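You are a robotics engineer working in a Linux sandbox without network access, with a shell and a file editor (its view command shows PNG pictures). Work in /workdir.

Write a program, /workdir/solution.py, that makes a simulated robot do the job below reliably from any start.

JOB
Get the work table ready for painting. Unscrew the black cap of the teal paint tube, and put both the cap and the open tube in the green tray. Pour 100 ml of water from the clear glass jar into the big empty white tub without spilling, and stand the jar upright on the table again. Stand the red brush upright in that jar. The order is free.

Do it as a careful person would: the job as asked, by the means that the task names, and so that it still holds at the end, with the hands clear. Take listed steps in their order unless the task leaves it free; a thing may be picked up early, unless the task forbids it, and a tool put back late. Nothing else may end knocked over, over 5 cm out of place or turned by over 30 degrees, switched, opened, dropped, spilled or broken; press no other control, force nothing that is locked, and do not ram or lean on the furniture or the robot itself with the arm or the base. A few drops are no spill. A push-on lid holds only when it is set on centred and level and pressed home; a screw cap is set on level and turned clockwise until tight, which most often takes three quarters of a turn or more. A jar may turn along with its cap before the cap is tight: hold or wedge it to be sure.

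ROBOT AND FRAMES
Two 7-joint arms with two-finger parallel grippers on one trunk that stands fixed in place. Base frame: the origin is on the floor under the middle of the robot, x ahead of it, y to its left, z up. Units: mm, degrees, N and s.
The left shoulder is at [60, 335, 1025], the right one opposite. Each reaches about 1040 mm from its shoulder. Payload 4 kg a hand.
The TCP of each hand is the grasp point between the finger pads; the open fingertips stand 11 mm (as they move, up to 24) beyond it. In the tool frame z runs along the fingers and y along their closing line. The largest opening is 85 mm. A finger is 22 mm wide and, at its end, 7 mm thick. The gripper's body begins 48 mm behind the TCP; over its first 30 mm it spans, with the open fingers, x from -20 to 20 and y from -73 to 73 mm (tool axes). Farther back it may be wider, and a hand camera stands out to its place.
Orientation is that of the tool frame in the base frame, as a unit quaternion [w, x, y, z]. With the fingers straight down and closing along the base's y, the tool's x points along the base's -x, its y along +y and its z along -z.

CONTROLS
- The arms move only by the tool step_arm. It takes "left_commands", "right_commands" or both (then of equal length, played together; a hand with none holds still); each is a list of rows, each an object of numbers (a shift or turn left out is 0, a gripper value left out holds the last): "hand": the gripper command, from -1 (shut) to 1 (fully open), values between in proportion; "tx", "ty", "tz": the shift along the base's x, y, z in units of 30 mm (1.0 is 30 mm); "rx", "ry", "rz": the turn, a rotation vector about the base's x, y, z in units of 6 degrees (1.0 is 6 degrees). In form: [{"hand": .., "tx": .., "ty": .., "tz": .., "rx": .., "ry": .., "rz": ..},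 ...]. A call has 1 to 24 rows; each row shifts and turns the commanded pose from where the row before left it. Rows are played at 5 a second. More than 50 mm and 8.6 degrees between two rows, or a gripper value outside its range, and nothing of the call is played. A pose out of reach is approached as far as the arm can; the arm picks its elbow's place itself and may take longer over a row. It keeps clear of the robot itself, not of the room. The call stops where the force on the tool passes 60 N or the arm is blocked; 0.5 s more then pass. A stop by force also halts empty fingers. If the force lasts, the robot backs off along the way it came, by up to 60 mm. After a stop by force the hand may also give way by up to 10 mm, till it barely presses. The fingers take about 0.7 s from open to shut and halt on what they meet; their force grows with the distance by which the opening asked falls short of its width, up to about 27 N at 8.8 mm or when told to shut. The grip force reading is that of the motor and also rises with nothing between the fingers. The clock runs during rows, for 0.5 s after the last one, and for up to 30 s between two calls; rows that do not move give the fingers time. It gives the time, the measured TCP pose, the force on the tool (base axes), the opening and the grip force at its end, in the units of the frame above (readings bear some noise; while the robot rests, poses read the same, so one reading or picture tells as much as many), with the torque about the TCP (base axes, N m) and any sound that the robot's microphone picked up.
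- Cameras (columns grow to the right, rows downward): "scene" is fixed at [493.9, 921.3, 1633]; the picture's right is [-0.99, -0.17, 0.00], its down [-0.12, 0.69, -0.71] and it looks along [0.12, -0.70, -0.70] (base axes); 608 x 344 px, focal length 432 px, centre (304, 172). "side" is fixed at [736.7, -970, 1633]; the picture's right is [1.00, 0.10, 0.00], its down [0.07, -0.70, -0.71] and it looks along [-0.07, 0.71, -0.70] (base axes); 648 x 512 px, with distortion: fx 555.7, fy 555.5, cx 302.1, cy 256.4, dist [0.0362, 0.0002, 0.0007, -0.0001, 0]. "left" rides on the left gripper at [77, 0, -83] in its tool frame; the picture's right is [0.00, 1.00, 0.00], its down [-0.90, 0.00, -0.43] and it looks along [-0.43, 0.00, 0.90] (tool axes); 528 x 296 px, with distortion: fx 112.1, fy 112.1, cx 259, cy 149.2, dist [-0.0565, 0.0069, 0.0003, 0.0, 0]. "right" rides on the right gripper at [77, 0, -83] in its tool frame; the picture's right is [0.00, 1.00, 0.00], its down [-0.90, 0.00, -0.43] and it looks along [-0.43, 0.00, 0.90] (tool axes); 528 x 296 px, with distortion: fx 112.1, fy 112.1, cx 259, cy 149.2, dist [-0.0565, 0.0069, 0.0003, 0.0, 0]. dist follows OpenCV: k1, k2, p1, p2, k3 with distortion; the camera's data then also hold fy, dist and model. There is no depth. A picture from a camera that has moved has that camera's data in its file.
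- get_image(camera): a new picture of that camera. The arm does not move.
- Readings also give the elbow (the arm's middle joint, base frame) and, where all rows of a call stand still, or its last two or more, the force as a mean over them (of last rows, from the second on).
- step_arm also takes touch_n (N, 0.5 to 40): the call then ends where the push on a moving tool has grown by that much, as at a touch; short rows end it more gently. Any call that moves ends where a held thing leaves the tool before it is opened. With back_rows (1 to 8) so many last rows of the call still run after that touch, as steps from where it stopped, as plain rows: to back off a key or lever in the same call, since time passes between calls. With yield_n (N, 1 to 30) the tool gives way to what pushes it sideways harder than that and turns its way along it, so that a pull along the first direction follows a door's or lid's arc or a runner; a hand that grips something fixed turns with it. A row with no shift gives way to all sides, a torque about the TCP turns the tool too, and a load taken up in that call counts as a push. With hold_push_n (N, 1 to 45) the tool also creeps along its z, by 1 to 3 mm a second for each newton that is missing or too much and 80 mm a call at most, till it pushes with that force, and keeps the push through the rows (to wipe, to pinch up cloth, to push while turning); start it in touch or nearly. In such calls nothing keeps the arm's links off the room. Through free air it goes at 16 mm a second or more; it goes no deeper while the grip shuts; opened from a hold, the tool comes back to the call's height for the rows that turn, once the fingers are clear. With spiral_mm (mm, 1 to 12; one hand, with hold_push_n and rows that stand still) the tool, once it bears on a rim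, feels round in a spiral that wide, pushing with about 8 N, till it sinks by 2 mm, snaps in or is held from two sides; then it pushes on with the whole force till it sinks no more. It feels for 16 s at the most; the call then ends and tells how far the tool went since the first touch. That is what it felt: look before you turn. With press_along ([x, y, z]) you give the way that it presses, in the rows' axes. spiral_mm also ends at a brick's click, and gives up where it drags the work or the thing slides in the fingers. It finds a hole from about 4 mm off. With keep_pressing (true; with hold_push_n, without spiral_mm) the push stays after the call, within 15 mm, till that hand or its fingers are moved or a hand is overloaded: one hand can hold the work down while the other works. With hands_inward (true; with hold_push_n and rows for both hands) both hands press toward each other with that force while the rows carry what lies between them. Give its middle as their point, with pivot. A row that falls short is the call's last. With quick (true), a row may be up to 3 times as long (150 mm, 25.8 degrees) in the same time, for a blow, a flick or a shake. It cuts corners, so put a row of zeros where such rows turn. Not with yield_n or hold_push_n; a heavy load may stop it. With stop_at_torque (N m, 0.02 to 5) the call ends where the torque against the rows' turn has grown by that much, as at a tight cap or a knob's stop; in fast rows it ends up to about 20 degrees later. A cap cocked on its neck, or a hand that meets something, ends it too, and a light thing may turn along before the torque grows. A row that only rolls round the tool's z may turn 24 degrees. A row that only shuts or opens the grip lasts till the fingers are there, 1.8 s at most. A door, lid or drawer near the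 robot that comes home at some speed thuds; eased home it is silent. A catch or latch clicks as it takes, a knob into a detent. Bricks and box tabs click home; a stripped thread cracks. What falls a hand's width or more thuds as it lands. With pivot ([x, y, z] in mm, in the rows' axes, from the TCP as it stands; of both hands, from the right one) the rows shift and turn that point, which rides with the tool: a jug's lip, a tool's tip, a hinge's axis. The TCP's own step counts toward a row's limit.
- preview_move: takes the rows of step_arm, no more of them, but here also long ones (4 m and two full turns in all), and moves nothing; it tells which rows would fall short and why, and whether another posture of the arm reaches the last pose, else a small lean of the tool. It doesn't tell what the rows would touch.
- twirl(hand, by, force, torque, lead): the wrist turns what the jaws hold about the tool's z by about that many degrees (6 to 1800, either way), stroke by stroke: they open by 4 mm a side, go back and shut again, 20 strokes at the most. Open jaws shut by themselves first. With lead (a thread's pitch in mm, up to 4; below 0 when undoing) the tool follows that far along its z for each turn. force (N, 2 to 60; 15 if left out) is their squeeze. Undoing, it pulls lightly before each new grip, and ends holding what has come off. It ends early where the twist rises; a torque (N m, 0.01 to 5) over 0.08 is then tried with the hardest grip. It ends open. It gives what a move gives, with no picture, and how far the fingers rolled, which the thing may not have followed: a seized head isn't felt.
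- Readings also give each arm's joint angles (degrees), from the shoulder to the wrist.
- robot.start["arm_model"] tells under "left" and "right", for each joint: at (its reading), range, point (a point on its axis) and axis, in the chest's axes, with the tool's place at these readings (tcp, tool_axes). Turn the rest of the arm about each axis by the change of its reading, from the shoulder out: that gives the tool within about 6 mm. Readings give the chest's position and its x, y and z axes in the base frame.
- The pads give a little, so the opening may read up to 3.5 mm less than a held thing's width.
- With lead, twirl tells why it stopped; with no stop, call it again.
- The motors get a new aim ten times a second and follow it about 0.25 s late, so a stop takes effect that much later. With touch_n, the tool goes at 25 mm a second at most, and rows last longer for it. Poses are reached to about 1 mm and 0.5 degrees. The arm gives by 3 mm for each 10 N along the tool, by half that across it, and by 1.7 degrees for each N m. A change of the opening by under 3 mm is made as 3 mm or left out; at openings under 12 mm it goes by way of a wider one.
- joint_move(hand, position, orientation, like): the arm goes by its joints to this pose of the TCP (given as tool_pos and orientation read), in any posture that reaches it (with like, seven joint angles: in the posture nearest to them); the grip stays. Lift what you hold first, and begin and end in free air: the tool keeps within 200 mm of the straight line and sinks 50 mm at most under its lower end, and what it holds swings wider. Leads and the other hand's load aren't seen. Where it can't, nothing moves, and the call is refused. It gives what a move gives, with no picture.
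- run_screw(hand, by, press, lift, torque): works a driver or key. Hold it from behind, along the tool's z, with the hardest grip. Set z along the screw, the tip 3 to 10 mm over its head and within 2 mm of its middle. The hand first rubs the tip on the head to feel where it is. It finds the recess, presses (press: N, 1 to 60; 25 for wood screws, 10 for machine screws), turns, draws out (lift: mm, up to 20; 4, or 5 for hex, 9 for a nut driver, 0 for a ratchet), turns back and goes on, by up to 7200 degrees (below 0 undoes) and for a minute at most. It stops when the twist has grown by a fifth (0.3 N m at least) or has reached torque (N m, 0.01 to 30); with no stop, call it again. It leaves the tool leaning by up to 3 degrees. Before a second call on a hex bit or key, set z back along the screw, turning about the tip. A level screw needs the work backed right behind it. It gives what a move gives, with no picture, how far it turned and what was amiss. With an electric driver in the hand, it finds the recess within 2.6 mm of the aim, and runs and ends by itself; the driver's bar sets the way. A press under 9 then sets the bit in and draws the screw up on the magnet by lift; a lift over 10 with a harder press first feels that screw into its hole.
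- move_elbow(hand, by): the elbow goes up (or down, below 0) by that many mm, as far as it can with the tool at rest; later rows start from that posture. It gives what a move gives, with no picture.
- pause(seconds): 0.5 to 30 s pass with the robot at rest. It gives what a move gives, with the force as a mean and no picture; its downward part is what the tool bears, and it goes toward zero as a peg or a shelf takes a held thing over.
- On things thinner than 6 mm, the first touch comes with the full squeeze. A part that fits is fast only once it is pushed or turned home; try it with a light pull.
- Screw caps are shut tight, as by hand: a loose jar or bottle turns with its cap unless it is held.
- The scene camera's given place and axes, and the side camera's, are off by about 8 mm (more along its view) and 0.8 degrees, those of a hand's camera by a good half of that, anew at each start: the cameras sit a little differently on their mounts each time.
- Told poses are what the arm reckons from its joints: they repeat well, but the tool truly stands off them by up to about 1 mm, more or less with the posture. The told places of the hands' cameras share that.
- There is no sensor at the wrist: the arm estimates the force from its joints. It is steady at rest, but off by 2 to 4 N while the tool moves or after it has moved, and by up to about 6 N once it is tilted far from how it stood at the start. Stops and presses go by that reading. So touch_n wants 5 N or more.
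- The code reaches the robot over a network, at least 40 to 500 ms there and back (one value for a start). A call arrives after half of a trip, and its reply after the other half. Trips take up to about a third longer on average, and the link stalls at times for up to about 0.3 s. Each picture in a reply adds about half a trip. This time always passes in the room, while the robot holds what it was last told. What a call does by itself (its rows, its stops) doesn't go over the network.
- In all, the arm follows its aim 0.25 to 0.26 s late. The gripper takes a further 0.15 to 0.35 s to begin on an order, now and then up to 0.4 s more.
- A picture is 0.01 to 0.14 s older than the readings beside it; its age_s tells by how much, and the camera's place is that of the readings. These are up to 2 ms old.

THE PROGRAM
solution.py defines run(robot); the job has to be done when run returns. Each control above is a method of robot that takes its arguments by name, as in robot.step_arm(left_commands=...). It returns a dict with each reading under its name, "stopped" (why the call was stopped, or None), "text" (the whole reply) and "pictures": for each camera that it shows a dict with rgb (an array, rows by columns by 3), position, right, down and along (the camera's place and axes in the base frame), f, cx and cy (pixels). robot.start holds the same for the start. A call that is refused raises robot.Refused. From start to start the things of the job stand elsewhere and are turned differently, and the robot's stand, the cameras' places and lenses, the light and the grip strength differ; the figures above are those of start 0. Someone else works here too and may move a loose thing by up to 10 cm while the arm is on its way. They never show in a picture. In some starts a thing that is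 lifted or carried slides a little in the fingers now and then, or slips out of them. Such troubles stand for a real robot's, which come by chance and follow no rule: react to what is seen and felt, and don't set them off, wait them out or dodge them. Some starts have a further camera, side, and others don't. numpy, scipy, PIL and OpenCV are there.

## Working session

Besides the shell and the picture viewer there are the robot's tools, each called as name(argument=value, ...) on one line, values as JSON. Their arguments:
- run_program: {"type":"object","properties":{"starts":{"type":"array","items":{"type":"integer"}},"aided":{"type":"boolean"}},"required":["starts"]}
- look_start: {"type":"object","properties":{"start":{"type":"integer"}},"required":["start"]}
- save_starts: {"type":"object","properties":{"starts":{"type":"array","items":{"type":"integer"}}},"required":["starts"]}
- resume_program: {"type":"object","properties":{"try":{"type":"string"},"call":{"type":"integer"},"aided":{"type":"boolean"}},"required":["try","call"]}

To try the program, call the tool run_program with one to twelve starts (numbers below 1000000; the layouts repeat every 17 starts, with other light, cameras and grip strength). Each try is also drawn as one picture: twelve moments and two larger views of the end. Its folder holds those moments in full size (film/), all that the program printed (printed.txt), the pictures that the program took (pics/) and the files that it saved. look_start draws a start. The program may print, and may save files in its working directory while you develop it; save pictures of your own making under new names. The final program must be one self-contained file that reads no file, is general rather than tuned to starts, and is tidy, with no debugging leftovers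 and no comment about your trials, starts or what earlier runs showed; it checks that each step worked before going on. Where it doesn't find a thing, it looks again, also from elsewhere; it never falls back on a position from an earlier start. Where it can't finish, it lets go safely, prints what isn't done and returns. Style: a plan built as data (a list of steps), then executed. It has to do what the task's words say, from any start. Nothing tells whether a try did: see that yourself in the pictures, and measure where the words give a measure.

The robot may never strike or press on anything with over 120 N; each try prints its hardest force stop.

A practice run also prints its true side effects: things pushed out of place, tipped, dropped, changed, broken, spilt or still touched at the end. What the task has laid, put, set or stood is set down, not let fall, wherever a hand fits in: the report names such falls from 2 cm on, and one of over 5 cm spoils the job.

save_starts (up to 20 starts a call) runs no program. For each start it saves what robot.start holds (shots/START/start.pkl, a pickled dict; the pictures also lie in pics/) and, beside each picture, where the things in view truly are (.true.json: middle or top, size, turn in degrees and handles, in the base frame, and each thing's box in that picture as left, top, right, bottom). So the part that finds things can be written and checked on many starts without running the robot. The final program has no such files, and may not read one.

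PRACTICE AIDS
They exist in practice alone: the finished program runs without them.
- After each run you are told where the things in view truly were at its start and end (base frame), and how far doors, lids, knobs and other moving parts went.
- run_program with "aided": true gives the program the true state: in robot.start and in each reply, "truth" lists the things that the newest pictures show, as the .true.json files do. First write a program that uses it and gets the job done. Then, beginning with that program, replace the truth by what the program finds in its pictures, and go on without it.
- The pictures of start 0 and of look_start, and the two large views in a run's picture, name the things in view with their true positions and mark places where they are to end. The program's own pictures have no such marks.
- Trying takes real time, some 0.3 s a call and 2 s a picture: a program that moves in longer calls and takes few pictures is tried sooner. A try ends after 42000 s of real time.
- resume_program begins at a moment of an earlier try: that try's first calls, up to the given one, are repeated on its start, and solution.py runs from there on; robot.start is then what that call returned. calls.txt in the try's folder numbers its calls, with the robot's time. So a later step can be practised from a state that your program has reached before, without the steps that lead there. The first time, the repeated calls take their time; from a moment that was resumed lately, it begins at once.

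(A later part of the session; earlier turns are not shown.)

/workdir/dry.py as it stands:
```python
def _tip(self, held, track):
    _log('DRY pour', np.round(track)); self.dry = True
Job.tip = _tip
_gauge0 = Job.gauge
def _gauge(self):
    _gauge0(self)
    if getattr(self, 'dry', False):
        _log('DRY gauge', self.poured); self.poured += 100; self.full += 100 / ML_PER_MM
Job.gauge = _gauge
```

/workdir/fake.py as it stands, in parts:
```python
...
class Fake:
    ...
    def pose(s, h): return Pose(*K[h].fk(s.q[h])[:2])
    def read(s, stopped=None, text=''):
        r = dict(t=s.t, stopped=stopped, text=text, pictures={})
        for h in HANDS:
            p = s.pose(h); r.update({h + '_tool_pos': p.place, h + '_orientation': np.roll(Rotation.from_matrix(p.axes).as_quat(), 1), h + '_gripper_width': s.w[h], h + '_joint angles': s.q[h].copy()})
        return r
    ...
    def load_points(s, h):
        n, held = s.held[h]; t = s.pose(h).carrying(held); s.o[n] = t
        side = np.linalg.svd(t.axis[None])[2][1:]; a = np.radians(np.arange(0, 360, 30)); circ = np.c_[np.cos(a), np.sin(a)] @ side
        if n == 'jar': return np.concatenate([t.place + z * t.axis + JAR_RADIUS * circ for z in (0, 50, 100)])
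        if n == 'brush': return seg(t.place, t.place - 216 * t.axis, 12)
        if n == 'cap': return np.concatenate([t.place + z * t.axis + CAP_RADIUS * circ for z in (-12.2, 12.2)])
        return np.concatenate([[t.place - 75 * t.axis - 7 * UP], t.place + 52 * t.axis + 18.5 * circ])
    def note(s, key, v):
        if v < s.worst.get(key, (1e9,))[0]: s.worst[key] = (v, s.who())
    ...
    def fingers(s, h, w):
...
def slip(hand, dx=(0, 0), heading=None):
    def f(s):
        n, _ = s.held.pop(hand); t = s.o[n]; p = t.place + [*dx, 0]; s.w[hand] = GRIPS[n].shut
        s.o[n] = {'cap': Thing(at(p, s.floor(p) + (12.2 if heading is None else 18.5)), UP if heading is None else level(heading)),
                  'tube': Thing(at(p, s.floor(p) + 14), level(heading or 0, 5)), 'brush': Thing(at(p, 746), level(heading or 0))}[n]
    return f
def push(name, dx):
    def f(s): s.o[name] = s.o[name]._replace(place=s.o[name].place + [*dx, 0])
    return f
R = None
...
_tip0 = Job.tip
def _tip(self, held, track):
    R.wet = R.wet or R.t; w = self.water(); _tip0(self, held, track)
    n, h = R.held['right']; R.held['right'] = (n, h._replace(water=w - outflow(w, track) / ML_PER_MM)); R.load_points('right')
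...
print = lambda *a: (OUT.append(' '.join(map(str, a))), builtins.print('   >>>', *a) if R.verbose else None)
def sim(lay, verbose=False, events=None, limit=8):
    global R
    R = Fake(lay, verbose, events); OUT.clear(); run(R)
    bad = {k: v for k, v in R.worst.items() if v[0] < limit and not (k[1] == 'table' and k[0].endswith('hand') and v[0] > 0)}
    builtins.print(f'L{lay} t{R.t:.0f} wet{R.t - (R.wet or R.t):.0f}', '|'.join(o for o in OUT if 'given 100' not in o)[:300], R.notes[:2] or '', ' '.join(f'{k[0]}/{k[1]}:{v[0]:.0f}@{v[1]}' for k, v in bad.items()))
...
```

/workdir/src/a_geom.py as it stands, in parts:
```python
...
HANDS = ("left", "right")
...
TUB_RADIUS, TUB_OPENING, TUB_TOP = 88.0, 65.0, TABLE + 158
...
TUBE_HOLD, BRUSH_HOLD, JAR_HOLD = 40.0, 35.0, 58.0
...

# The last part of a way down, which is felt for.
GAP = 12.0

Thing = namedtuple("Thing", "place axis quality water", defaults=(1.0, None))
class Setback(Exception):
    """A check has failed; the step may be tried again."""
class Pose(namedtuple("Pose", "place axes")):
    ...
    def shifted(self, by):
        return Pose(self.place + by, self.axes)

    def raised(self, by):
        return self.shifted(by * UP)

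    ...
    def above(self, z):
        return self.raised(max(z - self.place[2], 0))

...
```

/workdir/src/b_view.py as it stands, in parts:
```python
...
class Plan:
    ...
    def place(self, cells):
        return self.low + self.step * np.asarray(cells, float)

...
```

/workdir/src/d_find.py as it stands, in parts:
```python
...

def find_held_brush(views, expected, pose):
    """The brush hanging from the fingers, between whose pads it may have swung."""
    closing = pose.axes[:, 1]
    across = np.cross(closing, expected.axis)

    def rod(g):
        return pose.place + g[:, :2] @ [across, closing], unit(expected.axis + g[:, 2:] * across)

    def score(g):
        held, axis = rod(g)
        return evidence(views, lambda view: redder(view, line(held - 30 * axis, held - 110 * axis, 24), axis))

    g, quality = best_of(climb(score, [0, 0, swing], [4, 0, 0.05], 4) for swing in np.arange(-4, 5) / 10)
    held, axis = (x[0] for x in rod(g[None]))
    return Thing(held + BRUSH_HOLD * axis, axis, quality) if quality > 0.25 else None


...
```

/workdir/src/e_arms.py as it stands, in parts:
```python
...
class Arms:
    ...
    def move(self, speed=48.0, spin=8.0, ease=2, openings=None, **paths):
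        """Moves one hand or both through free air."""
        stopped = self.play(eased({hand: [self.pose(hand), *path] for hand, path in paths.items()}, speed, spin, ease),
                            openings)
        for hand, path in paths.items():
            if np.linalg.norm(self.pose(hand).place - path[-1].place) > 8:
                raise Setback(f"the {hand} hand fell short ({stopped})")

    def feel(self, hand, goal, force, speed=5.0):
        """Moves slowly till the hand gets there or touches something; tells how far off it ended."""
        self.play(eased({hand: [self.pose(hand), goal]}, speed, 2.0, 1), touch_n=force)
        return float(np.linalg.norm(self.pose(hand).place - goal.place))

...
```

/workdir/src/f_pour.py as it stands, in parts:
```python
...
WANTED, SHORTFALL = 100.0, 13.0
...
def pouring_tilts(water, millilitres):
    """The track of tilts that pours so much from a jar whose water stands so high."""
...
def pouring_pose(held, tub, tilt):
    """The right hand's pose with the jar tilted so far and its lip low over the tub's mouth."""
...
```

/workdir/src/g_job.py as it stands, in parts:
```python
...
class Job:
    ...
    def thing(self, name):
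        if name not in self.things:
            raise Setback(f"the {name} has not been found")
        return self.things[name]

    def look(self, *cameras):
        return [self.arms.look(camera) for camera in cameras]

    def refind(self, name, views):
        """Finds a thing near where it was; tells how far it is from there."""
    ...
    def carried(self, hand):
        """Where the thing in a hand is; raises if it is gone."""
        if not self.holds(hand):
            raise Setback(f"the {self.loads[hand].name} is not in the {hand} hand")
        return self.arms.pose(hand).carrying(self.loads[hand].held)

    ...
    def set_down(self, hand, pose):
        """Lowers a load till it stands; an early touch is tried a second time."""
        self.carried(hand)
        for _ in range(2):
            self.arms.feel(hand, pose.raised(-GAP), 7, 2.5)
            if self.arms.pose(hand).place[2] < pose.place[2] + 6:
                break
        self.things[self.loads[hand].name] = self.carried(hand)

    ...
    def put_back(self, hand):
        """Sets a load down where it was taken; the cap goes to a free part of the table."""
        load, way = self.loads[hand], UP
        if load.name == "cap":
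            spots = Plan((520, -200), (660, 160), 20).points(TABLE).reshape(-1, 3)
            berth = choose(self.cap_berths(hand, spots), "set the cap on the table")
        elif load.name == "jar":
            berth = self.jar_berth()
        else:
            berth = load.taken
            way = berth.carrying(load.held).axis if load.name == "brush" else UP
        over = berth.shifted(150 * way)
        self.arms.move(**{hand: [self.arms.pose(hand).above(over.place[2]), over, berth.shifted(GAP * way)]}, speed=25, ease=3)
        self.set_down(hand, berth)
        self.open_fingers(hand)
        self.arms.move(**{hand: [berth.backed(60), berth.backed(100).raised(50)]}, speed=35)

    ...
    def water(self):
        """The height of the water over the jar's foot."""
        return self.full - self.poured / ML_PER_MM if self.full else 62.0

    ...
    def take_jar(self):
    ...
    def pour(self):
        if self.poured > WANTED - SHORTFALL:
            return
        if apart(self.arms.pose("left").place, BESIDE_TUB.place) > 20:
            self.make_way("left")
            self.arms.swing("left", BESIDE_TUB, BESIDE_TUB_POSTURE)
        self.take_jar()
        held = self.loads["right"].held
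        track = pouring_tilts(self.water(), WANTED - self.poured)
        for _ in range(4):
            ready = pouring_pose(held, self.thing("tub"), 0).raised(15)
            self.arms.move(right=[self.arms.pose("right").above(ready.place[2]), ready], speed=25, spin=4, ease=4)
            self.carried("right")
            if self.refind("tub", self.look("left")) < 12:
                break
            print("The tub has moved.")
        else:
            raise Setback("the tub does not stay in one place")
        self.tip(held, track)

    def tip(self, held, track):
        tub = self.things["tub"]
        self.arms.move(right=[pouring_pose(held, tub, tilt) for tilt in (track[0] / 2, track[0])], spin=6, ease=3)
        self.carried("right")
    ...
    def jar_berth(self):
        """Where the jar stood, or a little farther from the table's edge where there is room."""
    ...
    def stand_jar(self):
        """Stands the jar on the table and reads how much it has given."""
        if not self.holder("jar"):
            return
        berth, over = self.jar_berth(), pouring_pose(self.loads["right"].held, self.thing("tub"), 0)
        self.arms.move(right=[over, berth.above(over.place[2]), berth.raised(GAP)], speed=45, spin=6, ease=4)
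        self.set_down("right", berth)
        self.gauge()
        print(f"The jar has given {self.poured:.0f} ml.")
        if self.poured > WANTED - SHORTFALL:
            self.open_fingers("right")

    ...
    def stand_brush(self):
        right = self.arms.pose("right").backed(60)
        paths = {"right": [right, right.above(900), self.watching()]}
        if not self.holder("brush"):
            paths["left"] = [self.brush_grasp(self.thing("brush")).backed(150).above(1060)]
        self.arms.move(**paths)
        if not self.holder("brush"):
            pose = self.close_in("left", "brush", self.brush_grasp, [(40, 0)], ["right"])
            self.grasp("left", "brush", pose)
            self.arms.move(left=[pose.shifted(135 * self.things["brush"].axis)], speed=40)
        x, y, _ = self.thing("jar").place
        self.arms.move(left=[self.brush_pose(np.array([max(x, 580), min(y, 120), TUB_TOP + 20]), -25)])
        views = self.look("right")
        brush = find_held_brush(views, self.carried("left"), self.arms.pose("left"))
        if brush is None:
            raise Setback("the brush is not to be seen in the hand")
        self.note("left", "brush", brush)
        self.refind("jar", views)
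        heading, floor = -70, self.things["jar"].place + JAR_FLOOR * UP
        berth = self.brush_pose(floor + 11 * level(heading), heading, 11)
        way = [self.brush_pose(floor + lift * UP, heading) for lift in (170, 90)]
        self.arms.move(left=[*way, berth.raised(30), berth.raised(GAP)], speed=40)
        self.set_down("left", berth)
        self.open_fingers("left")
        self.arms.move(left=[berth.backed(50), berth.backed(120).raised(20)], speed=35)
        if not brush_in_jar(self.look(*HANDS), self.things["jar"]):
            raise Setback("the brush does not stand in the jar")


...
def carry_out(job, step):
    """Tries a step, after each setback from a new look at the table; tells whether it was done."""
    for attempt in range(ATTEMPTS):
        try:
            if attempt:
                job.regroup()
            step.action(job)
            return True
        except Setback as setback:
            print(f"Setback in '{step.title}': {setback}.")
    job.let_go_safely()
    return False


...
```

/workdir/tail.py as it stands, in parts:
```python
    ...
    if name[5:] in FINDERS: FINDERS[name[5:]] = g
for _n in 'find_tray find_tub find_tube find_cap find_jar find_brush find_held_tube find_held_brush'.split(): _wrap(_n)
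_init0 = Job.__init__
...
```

View /workdir/v/a.png

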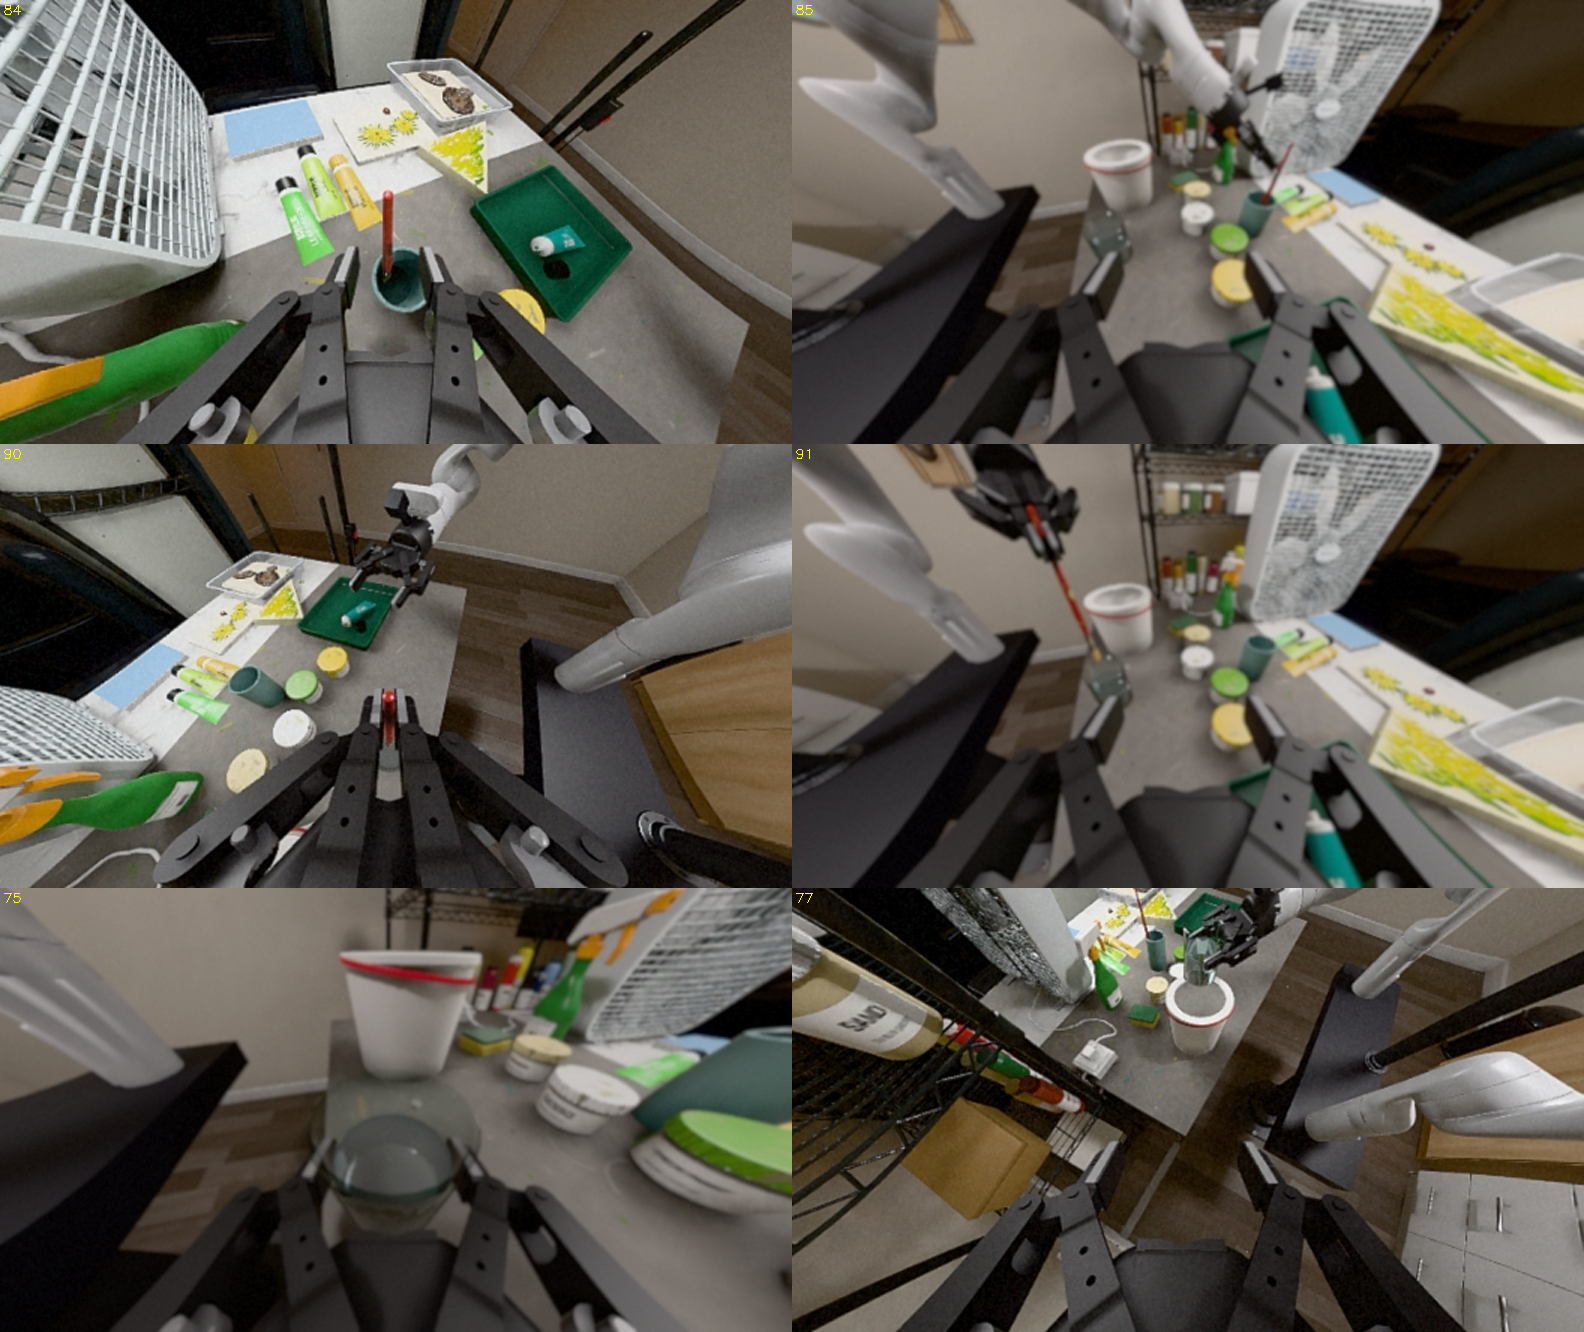

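```bash
cd /workdir && sed -n 98,113p runs/009_start41/log.txt | cut -c1-250; grep -h -B1 "feel<set_down" runs/00[89]_start*/log.txt | grep -v "^--" | cut -c1-125 | sed 's/q\[.*\]//' | head -50
```

```text
73 img right look<look<close_in 
     find_jar [407.2  53.2 740. ] h0.0 r90.0 q0.54 w64.0 0.06s
74 t156.8 rows12 feel<grasp<take_jar r[406  49 798] w85.2 g0 F[-2  1 -1] q[ 22  63   8 126  65 -80   5]  
75 t158.6 rows1 grip<grasp<take_jar r[406  48 798] w77.5 g25 F[-2  0 -1] q[ 22  63   8 126  65 -80   6]  
76 img right look<look<gauge 
     find_jar [406.7  53.2 740. ] h0.0 r90.0 q0.24 w64.7 0.06s
77 t165.1 rows24 move<pour r[478 360 987] w77.5 g25 F[ 0  0 -7] q[ 64  45  10  91  14 -27 -19]  
78 img left look<look<pour jar[481 366 980]/1
     find_tub [456.7 379.4 740. ] h0.0 r90.0 q0.74  0.03s
DRY pour [34. 36. 41. 45. 49. 54. 58. 63. 65. 65. 65. 65. 65. 65. 65. 61. 53. 45. 37. 29. 21. 17.]
79 t168.8 rows14 move<stand_jar r[442  48 810] w77.2 g24 F[ 0  2 -6] q[ 20  61   8 120  68 -78  -1]  
80 t170.6 rows10 feel<set_down<stand_jar r[442  48 803] w77.2 g24 F[ 0  0 -5] q[ 20  62   8 120  68 -78  -1] STOP stopped in row 6 (right hand): the force on the tool changed by as much as was asked; the commanded pose now lies on the row's line, as 
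81 img right look<look<gauge jar[443  56 792]/4
     find_jar [442.2  54.9 740. ] h0.0 r90.0 q0.22 w65.3 0.06s
DRY gauge -2.4934965110280807
>>> The jar has given 98 ml.
48 t111.6 rows6 move<put_in_tray<stow_tube r[ 807 -260  788] w35.9 g22 F[2 1 0]   
49 t114.9 rows10 feel<set_down<put_in_tray r[ 809 -261  771] w35.9 g22 F[2 0 0]  STOP stopped i
34 t84.8 rows6 move<put_in_tray<stow_tube r[ 780 -340  776] w36.4 g25 F[-2  0 -2]   
35 t86.6 rows11 feel<set_down<put_in_tray r[ 781 -340  769] w36.4 g24 F[-1  0 -1]  STOP stopped in row
36 t88.1 rows8 feel<set_down<put_in_tray r[ 780 -340  769] w36.4 g25 F[-1  0 -1]  STOP stopped in row 
44 t101.0 rows6 move<put_in_tray<stow_cap l[ 663 -261  789] w36.4 g24 F[ 2  0 -1]   
45 t103.7 rows10 feel<set_down<put_in_tray l[ 664 -261  770] w36.4 g25 F[-1  2  4]   
79 t168.8 rows14 move<stand_jar r[442  48 810] w77.2 g24 F[ 0  2 -6]   
80 t170.6 rows10 feel<set_down<stand_jar r[442  48 803] w77.2 g24 F[ 0  0 -5]  STOP stopped in 
50 t97.5 rows6 move<put_in_tray<stow_tube r[ 804 -314  790] w35.7 g29 F[ 0  0 -1]   
51 t100.1 rows10 feel<set_down<put_in_tray r[ 806 -312  771] w35.7 g29 F[-2 -1  5]   
59 t112.2 rows6 move<put_in_tray<stow_cap l[ 710 -210  789] w36.4 g31 F[0 0 2]   
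60 t114.7 rows10 feel<set_down<put_in_tray l[ 711 -210  776] w36.4 g31 F[-1  1  4]  STOP stoppe
94 t174.6 rows15 move<stand_jar r[484  67 809] w78.4 g30 F[ 1 -2 -5]   
95 t176.8 rows10 feel<set_down<stand_jar r[485  67 797] w78.4 g31 F[ 1 -2 -3]  STOP stopped in 
34 t75.9 rows6 move<put_in_tray<stow_tube r[ 761 -306  786] w35.6 g25 F[ 0 -2 -1]   
35 t78.5 rows10 feel<set_down<put_in_tray r[ 761 -307  770] w35.6 g24 F[ 0 -2 -2]  STOP stopped
43 t90.9 rows6 move<put_in_tray<stow_cap l[ 702 -268  790] w36.4 g26 F[-3  0  0]   
44 t93.5 rows10 feel<set_down<put_in_tray l[ 702 -268  775] w36.4 g25 F[-4  0  1]  STOP stopped
78 t151.9 rows12 move<stand_jar r[493  19 810] w77.6 g26 F[ 0 -1  0]   
79 t154.2 rows10 feel<set_down<stand_jar r[494  19 799] w77.6 g25 F[ 0 -2 -1]  STOP stopped in 
146 t244.3 rows6 move<stand_brush l[497 -38 958] w7.6 g26 F[-3  1  0]   
147 t246.9 rows10 feel<set_down<stand_brush l[497 -36 936] w7.6 g25 F[-2  1  1]   
34 t77.2 rows6 move<put_in_tray<stow_tube r[ 763 -426  796] w35.2 g40 F[-1  1 -1]   
35 t79.8 rows10 feel<set_down<put_in_tray r[ 762 -428  776] w35.2 g40 F[-1  0  4]   
43 t91.4 rows6 move<put_in_tray<stow_cap l[ 613 -382  790] w36.3 g42 F[-3  0 -2]   
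44 t94.1 rows10 feel<set_down<put_in_tray l[ 613 -382  774] w36.3 g42 F[-3  1  0]  STOP stopped
34 t90.2 rows6 move<put_in_tray<stow_tube r[ 735 -388  774] w35.6 g30 F[-1  0  2]   
35 t92.0 rows10 feel<set_down<put_in_tray r[ 735 -388  769] w35.6 g29 F[0 0 1]  STOP stopped in
36 t93.6 rows8 feel<set_down<put_in_tray r[ 735 -388  769] w35.6 g29 F[0 0 2]  STOP stopped in 
44 t108.0 rows6 move<put_in_tray<stow_cap l[ 568 -357  790] w36.9 g33 F[-1  1  1]   
45 t110.7 rows10 feel<set_down<put_in_tray l[ 568 -357  775] w36.9 g33 F[-1  3  3]  STOP stoppe
232 t465.0 rows2 move<put_back<let_go_safely l[822  17 938] w8.1 g33 F[0 2 2]   ['hardest press
233 t468.0 rows10 feel<set_down<put_back l[822  17 927] w8.1 g33 F[-2  2  2]  STOP stopped in r
34 t87.1 rows6 move<put_in_tray<stow_tube r[ 698 -398  782] w35.9 g24 F[ 1  2 -2]   
35 t89.3 rows10 feel<set_down<put_in_tray r[ 699 -398  772] w35.9 g24 F[-1  3  0]  STOP stopped
43 t102.9 rows6 move<put_in_tray<stow_cap l[ 570 -344  790] w36.7 g23 F[-1  0 -1]   
44 t105.8 rows10 feel<set_down<put_in_tray l[ 569 -345  775] w36.3 g24 F[-1  0  0]  STOP stoppe
```

```bash
cd /workdir && cp -r src src_bak2 && python3 - <<'E'
import re
def sub(f,a,b,n=1):
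    s=open(f).read(); assert s.count(a)>=1,(f,a); 
    assert n is None or s.count(a)==n,(f,a,s.count(a)); open(f,'w').write(s.replace(a,b))
G='src/g_job.py'
sub('src/a_geom.py','''# The last part of a way down, which is felt for.
GAP = 12.0
''','''# The last part of a way down, which is felt for, and the room kept under a load that may slide in the fingers.
GAP, SLIDE = 12.0, 50.0
''')
sub(G,'''        """Lowers a load till it stands; an early touch is tried a second time."""
        self.carried(hand)
        for _ in range(2):
            self.arms.feel(hand, pose.raised(-GAP), 7, 2.5)
            if self.arms.pose(hand).place[2] < pose.place[2] + 6:
                break
''','''        """Lowers a load till it stands; an early touch counts only when it is felt again."""
        self.carried(hand)
        if self.arms.pose(hand).place[2] > pose.place[2] + 2 * GAP:
            self.arms.feel(hand, pose.raised(GAP), 7)
        for _ in range(4):
            before = self.arms.pose(hand).place[2]
            self.arms.feel(hand, pose.raised(-GAP), 7, 2.5)
            if self.arms.pose(hand).place[2] < pose.place[2] + 6 or self.arms.pose(hand).place[2] > before - 2:
                break
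''')
sub(G,'''        over = berth.shifted(150 * way)
        self.arms.move(**{hand: [self.arms.pose(hand).above(over.place[2]), over, berth.shifted(GAP * way)]}, speed=25, ease=3)
''','''        over = berth.shifted(150 * way)
        start = self.arms.pose(hand).above(over.place[2])
        self.arms.move(**{hand: [start, over.above(start.place[2]), over, berth.shifted(SLIDE * way)]}, speed=25, ease=3)
''')
sub(G,'''        self.take_jar()
        held = self.loads["right"].held
        track = pouring_tilts(self.water(), WANTED - self.poured)
        for _ in range(4):
            ready = pouring_pose(held, self.thing("tub"), 0).raised(15)
            self.arms.move(right=[self.arms.pose("right").above(ready.place[2]), ready], speed=25, spin=4, ease=4)
            self.carried("right")
            if self.refind("tub", self.look("left")) < 12:
                break
            print("The tub has moved.")
        else:
            raise Setback("the tub does not stay in one place")
        self.tip(held, track)

    def tip(self, held, track):
        tub = self.things["tub"]
''','''        for _ in range(5):
            self.take_jar()
            ready = pouring_pose(self.loads["right"].held, self.thing("tub"), 0).raised(SLIDE)
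            self.arms.move(right=[self.arms.pose("right").above(ready.place[2]), ready], speed=25, spin=4, ease=4)
            views = self.look(*HANDS)
            self.see_held_jar(views)
            if np.linalg.norm(self.loads["right"].held.place) > JAR_HOLD + 12:
                print("The jar has slid down in the fingers.")
                self.put_back("right")
            elif self.refind("tub", views[:1]) > 12:
                print("The tub has moved.")
            else:
                return self.tip(pouring_tilts(self.water(), WANTED - self.poured))
        raise Setback("the jar and the tub do not stay in place")

    def see_held_jar(self, views):
        jar = find_held_jar(views, self.carried("right"), self.water())
        if jar is None:
            raise Setback("the jar is not to be seen in the hand")
        self.note("right", "jar", jar)

    def tip(self, track):
        held, tub = self.loads["right"].held, self.things["tub"]
''')
sub(G,'''        berth, over = self.jar_berth(), pouring_pose(self.loads["right"].held, self.thing("tub"), 0)
        self.arms.move(right=[over, berth.above(over.place[2]), berth.raised(GAP)], speed=45, spin=6, ease=4)
''','''        berth, over = self.jar_berth(), pouring_pose(self.loads["right"].held, self.thing("tub"), 0).raised(SLIDE - 16)
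        self.arms.move(right=[over, berth.above(over.place[2]), berth.raised(SLIDE)], speed=45, spin=6, ease=4)
''')
sub(G,'''min(y, 120), TUB_TOP + 20]), -25)])''','''min(y, 120), TUB_TOP + 30]), -25)])''')
sub(G,'''for lift in (170, 90)]
        self.arms.move(left=[*way, berth.raised(30), berth.raised(GAP)], speed=40)
''','''for lift in (180, 110)]
        self.arms.move(left=[*way, berth.raised(40)], speed=40)
''')
sub('src/d_find.py','''def find_held_brush(''','''def find_held_jar(views, expected, water):
    """The jar between the fingers, where it may have slid down."""
    return expected


def find_held_brush(''')
sub('fake.py','''def _tip(self, held, track):
    R.wet = R.wet or R.t; w = self.water(); _tip0(self, held, track)''','''find_held_jar = lambda *a: R.o['jar']
def _tip(self, track):
    R.wet = R.wet or R.t; w = self.water(); _tip0(self, track)''')
sub('dry.py','def _tip(self, held, track):','def _tip(self, track):')
sub('tail.py','find_held_tube find_held_brush','find_held_tube find_held_brush find_held_jar brush_in_jar')
sub('fake.py','''def push(name, dx):''','''def slide(hand, by):
    def f(s): n, h = s.held[hand]; s.held[hand] = (n, h._replace(place=h.place - by * h.axis)); s.load_points(hand)
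    return f
def push(name, dx):''')
E
cat > ev.py <<'E'
from fake import *
import fake
E_={'jarslide':lambda:{('gauge',0):None}}
which=sys.argv[1]; lays=list(map(int,sys.argv[2:])) or range(0,17)
for lay in lays:
    ev={'jarslide':{('pour',2):slide('right',40)},
        'capdrop':{('unscrew_cap',4):slip('left',(0,0))},
        'capfar':{('unscrew_cap',4):slip('left',(-130,-120),30)},
        'tubedrop':{('put_in_tray',0):slip('right',(0,0),120)},
        'tubedrop2':{('take_tube',0):slip('right',(-20,-20),-150)},
        'brushslide':{('stand_brush',2):slide('left',25)},
        'none':{}}[which]
    fake.sim(lay,len(lays)==1,ev)
E
python3 ev.py none 0 | cut -c1-200 | sed -n 8,60p
```

```text
8 t22 rows3 close_in<_close r[ 650. -114.  812.] q[  6.  46. -12.  91. -11.  22.  41.] 
9 t25 rows11 grasp<take_tube r[665. -99. 766.] q[  8.  52. -12.  88. -11.  19.  41.] 
10 t27 rows1 grasp<take_tube r[665. -99. 766.] q[  8.  52. -12.  88. -11.  19.  41.] 
11 t28 rows5 take_tube<unscrew_cap r[ 659. -105.  905.] q[  9.  39.  -9.  85. -11.  36.  37.] 
12 t32 rows11 unscrew_cap r[560. -77. 935.] q[-23.  47. -46.  91. -17.  45.  92.] l[ 560.   69. 1023.] q[ -3.  38.  -1.  92. -69.  76.  38.] 
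13 t33 rows3 unscrew_cap l[560.   6. 964.] q[  3.  44.  -3.  94. -75.  67.  44.] 
14 t36 rows9 unscrew_cap l[560. -31. 947.] q[  6.  46.  -4.  94. -77.  63.  45.] 
15 t66 twirl unscrew_cap l[560. -31. 947.] q[   6.   46.   -4.   94.  -77.   63. -153.] come off
16 t67 rows5 unscrew_cap l[560.  42. 981.] q[  -0.   42.   -2.   94.  -72.   71. -155.] 
17 t77 swing unscrew_cap l[560.  51. 985.] q[ -1.  42.  -1.  94. -71.  72.  42.] 
18 t80 rows10 put_in_tray<stow_tube r[ 857. -339.  912.] q[-8. 63. -7. 31. -9. 65. 38.] 
19 t82 rows6 put_in_tray<stow_tube r[ 864. -335.  786.] q[ -8.  71.  -7.  38. -10.  52.  42.] 
20 t83 rows set_down<put_in_tray r[ 864. -335.  773.] q[ -8.  72.  -7.  38. -10.  51.  42.] touch
21 t85 rows1 open_fingers<put_in_tray r[ 864. -335.  773.] q[ -8.  72.  -7.  38. -10.  51.  42.] 
22 t87 rows6 put_in_tray<stow_tube r[ 850. -344.  930.] q[-8. 61. -7. 33. -9. 66. 38.] 
23 t90 rows11 make_way<stow_cap r[ 480. -520. 1050.] q[-46.  12. -10.  98. -22.  58.  67.] 
24 t93 rows10 put_in_tray<stow_cap l[ 749. -199.  913.] q[ 47.  62.  28.  45. -37.  39.  18.] 
25 t95 rows6 put_in_tray<stow_cap l[ 759. -207.  790.] q[ 45.  72.  24.  45. -40.  28.  22.] 
26 t96 rows set_down<put_in_tray l[ 760. -207.  778.] q[ 45.  73.  24.  45. -40.  27.  22.] touch
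27 t98 rows1 open_fingers<put_in_tray l[ 760. -207.  778.] q[ 45.  73.  24.  45. -40.  27.  22.] 
28 t100 rows6 put_in_tray<stow_cap l[ 739. -191.  928.] q[ 47.  59.  28.  49. -37.  38.  19.] 
29 t104 rows18 make_way<pour l[ 480.  520. 1050.] q[ -3.  13.  44. 100. -36.  64.  80.] 
30 t109 swing pour l[ 380.  620. 1120.] q[-52.  29.  22.  69. -41. 110. 129.] 
31 t110 rows2 take_jar<pour r[ 480. -520. 1050.] q[-46.  12. -10.  98. -22.  58.  67.] 
32 t116 swing take_jar<pour r[ 572.  -57. 1006.] q[  8.  28.   1. 126.  56. -54. -23.] 
33 t118 rows4 close_in<_close r[584. -42. 879.] q[ 11.  50.   2. 125.  44. -67.  -5.] 
34 t120 rows3 close_in<_close r[600. -21. 819.] q[ 13.  59.   1. 119.  40. -69.  -2.] 
35 t124 rows13 grasp<take_jar r[636.  25. 798.] q[ 17.  63.  -0. 109.  37. -64.  -4.] 
36 t125 rows1 grasp<take_jar r[636.  25. 798.] q[ 17.  63.  -0. 109.  37. -64.  -4.] 
37 t131 rows24 pour r[ 610.  346. 1022.] q[ 48.  49.  -1.  74.  25. -14. -21.] 
38 t132 rows5 pour r[ 603.  431. 1022.] q[ 53.  58.  -3.  55.  24.  -3. -21.] 
39 t135 rows8 tip<_tip r[618. 422. 984.] q[ 74.  66.  42.  59.  14. -10. -15.] 
40 t140 rows21 tip<_tip r[613. 425. 981.] q[ 65.  62.  22.  58.  18.  -9. -19.] 
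41 t144 rows19 stand_jar r[672.  25. 848.] q[ 15.  57.  -2. 105.  42. -55. -12.] 
42 t147 rows8 set_down<stand_jar r[672.  25. 810.] q[ 15.  62.  -1. 103.  41. -58.  -9.] 
43 t149 rows set_down<stand_jar r[672.  25. 798.] q[ 15.  64.  -1. 103.  40. -59.  -8.] touch
   >>> The jar has given 100 ml.
44 t150 rows1 open_fingers<stand_jar r[672.  25. 798.] q[ 15.  64.  -1. 103.  40. -59.  -8.] 
45 t154 rows15 stand_brush r[ 590. -186.  960.] q[-13.  45.   5. 101. 101. -78. -36.] l[ 815.  133. 1060.] q[ 10.  36.   3.  83. -84.  18.  86.] 
46 t156 rows5 close_in<_close l[900.  89. 947.] q[ 11.  55.  -0.  67. -93.  14.  95.] 
47 t159 rows9 grasp<stand_brush l[930.  73. 927.] q[ 14.  61.   5.  57. -84.  16.  81.] 
48 t160 rows1 grasp<stand_brush l[930.  73. 927.] q[ 14.  61.   5.  57. -84.  16.  81.] 
49 t162 rows5 stand_brush l[ 948.   80. 1061.] q[ 19.  57.  26.  42. -64.  34.  44.] 
50 t164 rows7 stand_brush l[ 675.   29. 1109.] q[  52.   22.   34.  106. -141.   15.  133.] 
51 t167 rows11 stand_brush l[690. -14. 965.] q[ 20.  45.  15.  81. -81.  55. 110.] 
52 t169 rows6 set_down<stand_brush l[690. -14. 937.] q[ 19.  47.  14.  82. -83.  54. 114.] 
53 t171 rows set_down<stand_brush l[690. -14. 925.] q[ 19.  48.  14.  82. -84.  54. 116.] touch
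54 t172 rows1 open_fingers<stand_brush l[690. -14. 925.] q[ 19.  48.  14.  82. -84.  54. 116.] 
55 t174 rows5 stand_brush l[ 657.   78. 1014.] q[ 12.  37.  18.  88. -76.  64. 112.] 
   >>> The job is done.
L0 t174 wet42 The job is done.  l-hand/tray:6@open_fingers<put_in_tray
```

```bash
cd /workdir && (for w in jarslide capdrop capfar; do echo "== $w"; python3 ev.py $w 0 1 3 5 6 9 10 13 15 2>&1 | cut -c1-330; done) > /tmp/e1.txt & cd /workdir && (for w in tubedrop tubedrop2 brushslide; do echo "== $w"; python3 ev.py $w 0 1 3 5 6 9 10 13 15 2>&1 | cut -c1-330; done) > /tmp/e2.txt; wait; cat /tmp/e1.txt /tmp/e2.txt | sed 's/ l-hand\/tray:[3-7]@open_fingers<put_in_tray//; s/Setback in//g'
```

```text
== jarslide
Traceback (most recent call last):
  File "/workdir/ev.py", line 13, in <module>
    fake.sim(lay,len(lays)==1,ev)
    ~~~~~~~~^^^^^^^^^^^^^^^^^^^^^
  File "/workdir/fake.py", line 167, in sim
    R = Fake(lay, verbose, events); OUT.clear(); run(R)
                                                 ~~~^^^
  File "<string>", line 1360, in run
  File "<string>", line 1349, in carry_out
  File "<string>", line 1215, in pour
  File "<string>", line 1192, in take_jar
  File "<string>", line 670, in move
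  File "<string>", line 663, in play
  File "<string>", line 633, in call
  File "/workdir/fake.py", line 115, in step_arm
    return s.done('rows%d' % n, rows)
           ~~~~~~^^^^^^^^^^^^^^^^^^^^
  File "/workdir/fake.py", line 93, in done
    if key[1] <= 0: fn(s)
                    ~~^^^
  File "/workdir/fake.py", line 139, in f
    def f(s): n, h = s.held[hand]; s.held[hand] = (n, h._replace(place=h.place - by * h.axis)); s.load_points(hand)
                     ~~~~~~^^^^^^
KeyError: 'right'
== capdrop
L0 t200 wet42  'unscrew the cap': the cap is not in the left hand.|The cap is out of the left hand.|The job is done.  r-hand/jar:-5@grasp<stow_cap
L1 t197 wet41  'unscrew the cap': the cap is not in the left hand.|The cap is out of the left hand.|The job is done.  
L3 t200 wet41  'unscrew the cap': the cap is not in the left hand.|The cap is out of the left hand.|The job is done.  
L5 t200 wet41  'unscrew the cap': the cap is not in the left hand.|The cap is out of the left hand.|The job is done.  
L6 t195 wet40  'unscrew the cap': the cap is not in the left hand.|The cap is out of the left hand.|The job is done.  
L9 t199 wet41  'unscrew the cap': the cap is not in the left hand.|The cap is out of the left hand.|The job is done.  
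L10 t197 wet41  'unscrew the cap': the cap is not in the left hand.|The cap is out of the left hand.|The job is done.  
L13 t201 wet41  'unscrew the cap': the cap is not in the left hand.|The cap is out of the left hand.|The job is done.  
L15 t201 wet41  'unscrew the cap': the cap is not in the left hand.|The cap is out of the left hand.|The job is done.  
== capfar
L0 t200 wet42  'unscrew the cap': the cap is not in the left hand.|The cap is out of the left hand.|The job is done.  
L1 t197 wet41  'unscrew the cap': the cap is not in the left hand.|The cap is out of the left hand.|The job is done.  
L3 t200 wet41  'unscrew the cap': the cap is not in the left hand.|The cap is out of the left hand.|The job is done.  
L5 t199 wet41  'unscrew the cap': the cap is not in the left hand.|The cap is out of the left hand.|The job is done.  
L6 t195 wet40  'unscrew the cap': the cap is not in the left hand.|The cap is out of the left hand.|The job is done.  
L9 t199 wet41  'unscrew the cap': the cap is not in the left hand.|The cap is out of the left hand.|The job is done.  
L10 t197 wet41  'unscrew the cap': the cap is not in the left hand.|The cap is out of the left hand.|The job is done.  
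L13 t200 wet41  'unscrew the cap': the cap is not in the left hand.|The cap is out of the left hand.|The job is done.  r-hand/jar:-3@grasp<stow_cap
L15 t201 wet41  'unscrew the cap': the cap is not in the left hand.|The cap is out of the left hand.|The job is done.  
== tubedrop
L0 t247 wet42  'put the open tube in the tray': the tube is not in the right hand.|The tube is out of the right hand.| 'put the open tube in the tray': no way to take the tube is in reach.| 'put the open tube in the tray': no way to take the tube is in reach.| 'put the open ['left out of r
L1 t244 wet41  'put the open tube in the tray': the tube is not in the right hand.|The tube is out of the right hand.| 'put the open tube in the tray': no way to take the tube is in reach.| 'put the open tube in the tray': no way to take the tube is in reach.| 'put the open ['left out of r
L3 t214 wet41  'put the open tube in the tray': the tube is not in the right hand.|The tube is out of the right hand.|The job is done. 
L5 t213 wet41  'put the open tube in the tray': the tube is not in the right hand.|The tube is out of the right hand.|The job is done.  
L6 t242 wet40  'put the open tube in the tray': the tube is not in the right hand.|The tube is out of the right hand.| 'put the open tube in the tray': no way to take the tube is in reach.| 'put the open tube in the tray': no way to take the tube is in reach.| 'put the open ['left out of r
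L9 t246 wet41  'put the open tube in the tray': the tube is not in the right hand.|The tube is out of the right hand.| 'put the open tube in the tray': no way to take the tube is in reach.| 'put the open tube in the tray': no way to take the tube is in reach.| 'put the open ['left out of r
L10 t210 wet41  'put the open tube in the tray': the tube is not in the right hand.|The tube is out of the right hand.|The job is done.  
L13 t214 wet41  'put the open tube in the tray': the tube is not in the right hand.|The tube is out of the right hand.|The job is done.  
L15 t266 wet41  'put the open tube in the tray': the tube is not in the right hand.|The tube is out of the right hand.| 'put the open tube in the tray': the right hand fell short (None).| 'put the open tube in the tray': the right hand fell short (None).| 'put the open tube  ['right out of
== tubedrop2
Traceback (most recent call last):
  File "/workdir/ev.py", line 13, in <module>
    fake.sim(lay,len(lays)==1,ev)
    ~~~~~~~~^^^^^^^^^^^^^^^^^^^^^
  File "/workdir/fake.py", line 167, in sim
    R = Fake(lay, verbose, events); OUT.clear(); run(R)
                                                 ~~~^^^
  File "<string>", line 1360, in run
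  File "<string>", line 1349, in carry_out
  File "<string>", line 1048, in unscrew_cap
  File "<string>", line 1030, in take_tube
  File "<string>", line 931, in grasp
  File "<string>", line 678, in feel
  File "<string>", line 663, in play
  File "<string>", line 633, in call
  File "/workdir/fake.py", line 115, in step_arm
    return s.done('rows%d' % n, rows)
           ~~~~~~^^^^^^^^^^^^^^^^^^^^
  File "/workdir/fake.py", line 93, in done
    if key[1] <= 0: fn(s)
                    ~~^^^
  File "/workdir/fake.py", line 134, in f
    n, _ = s.held.pop(hand); t = s.o[n]; p = t.place + [*dx, 0]; s.w[hand] = GRIPS[n].shut
           ~~~~~~~~~~^^^^^^
KeyError: 'right'
== brushslide
L0 t174 wet42 The job is done. 
L1 t170 wet41 The job is done. 
L3 t175 wet41 The job is done. 
L5 t174 wet41 The job is done.  
L6 t169 wet40 The job is done. 
L9 t172 wet41 The job is done. 
L10 t171 wet41 The job is done.  
L13 t176 wet41 The job is done.  
L15 t175 wet41 The job is done. 
```

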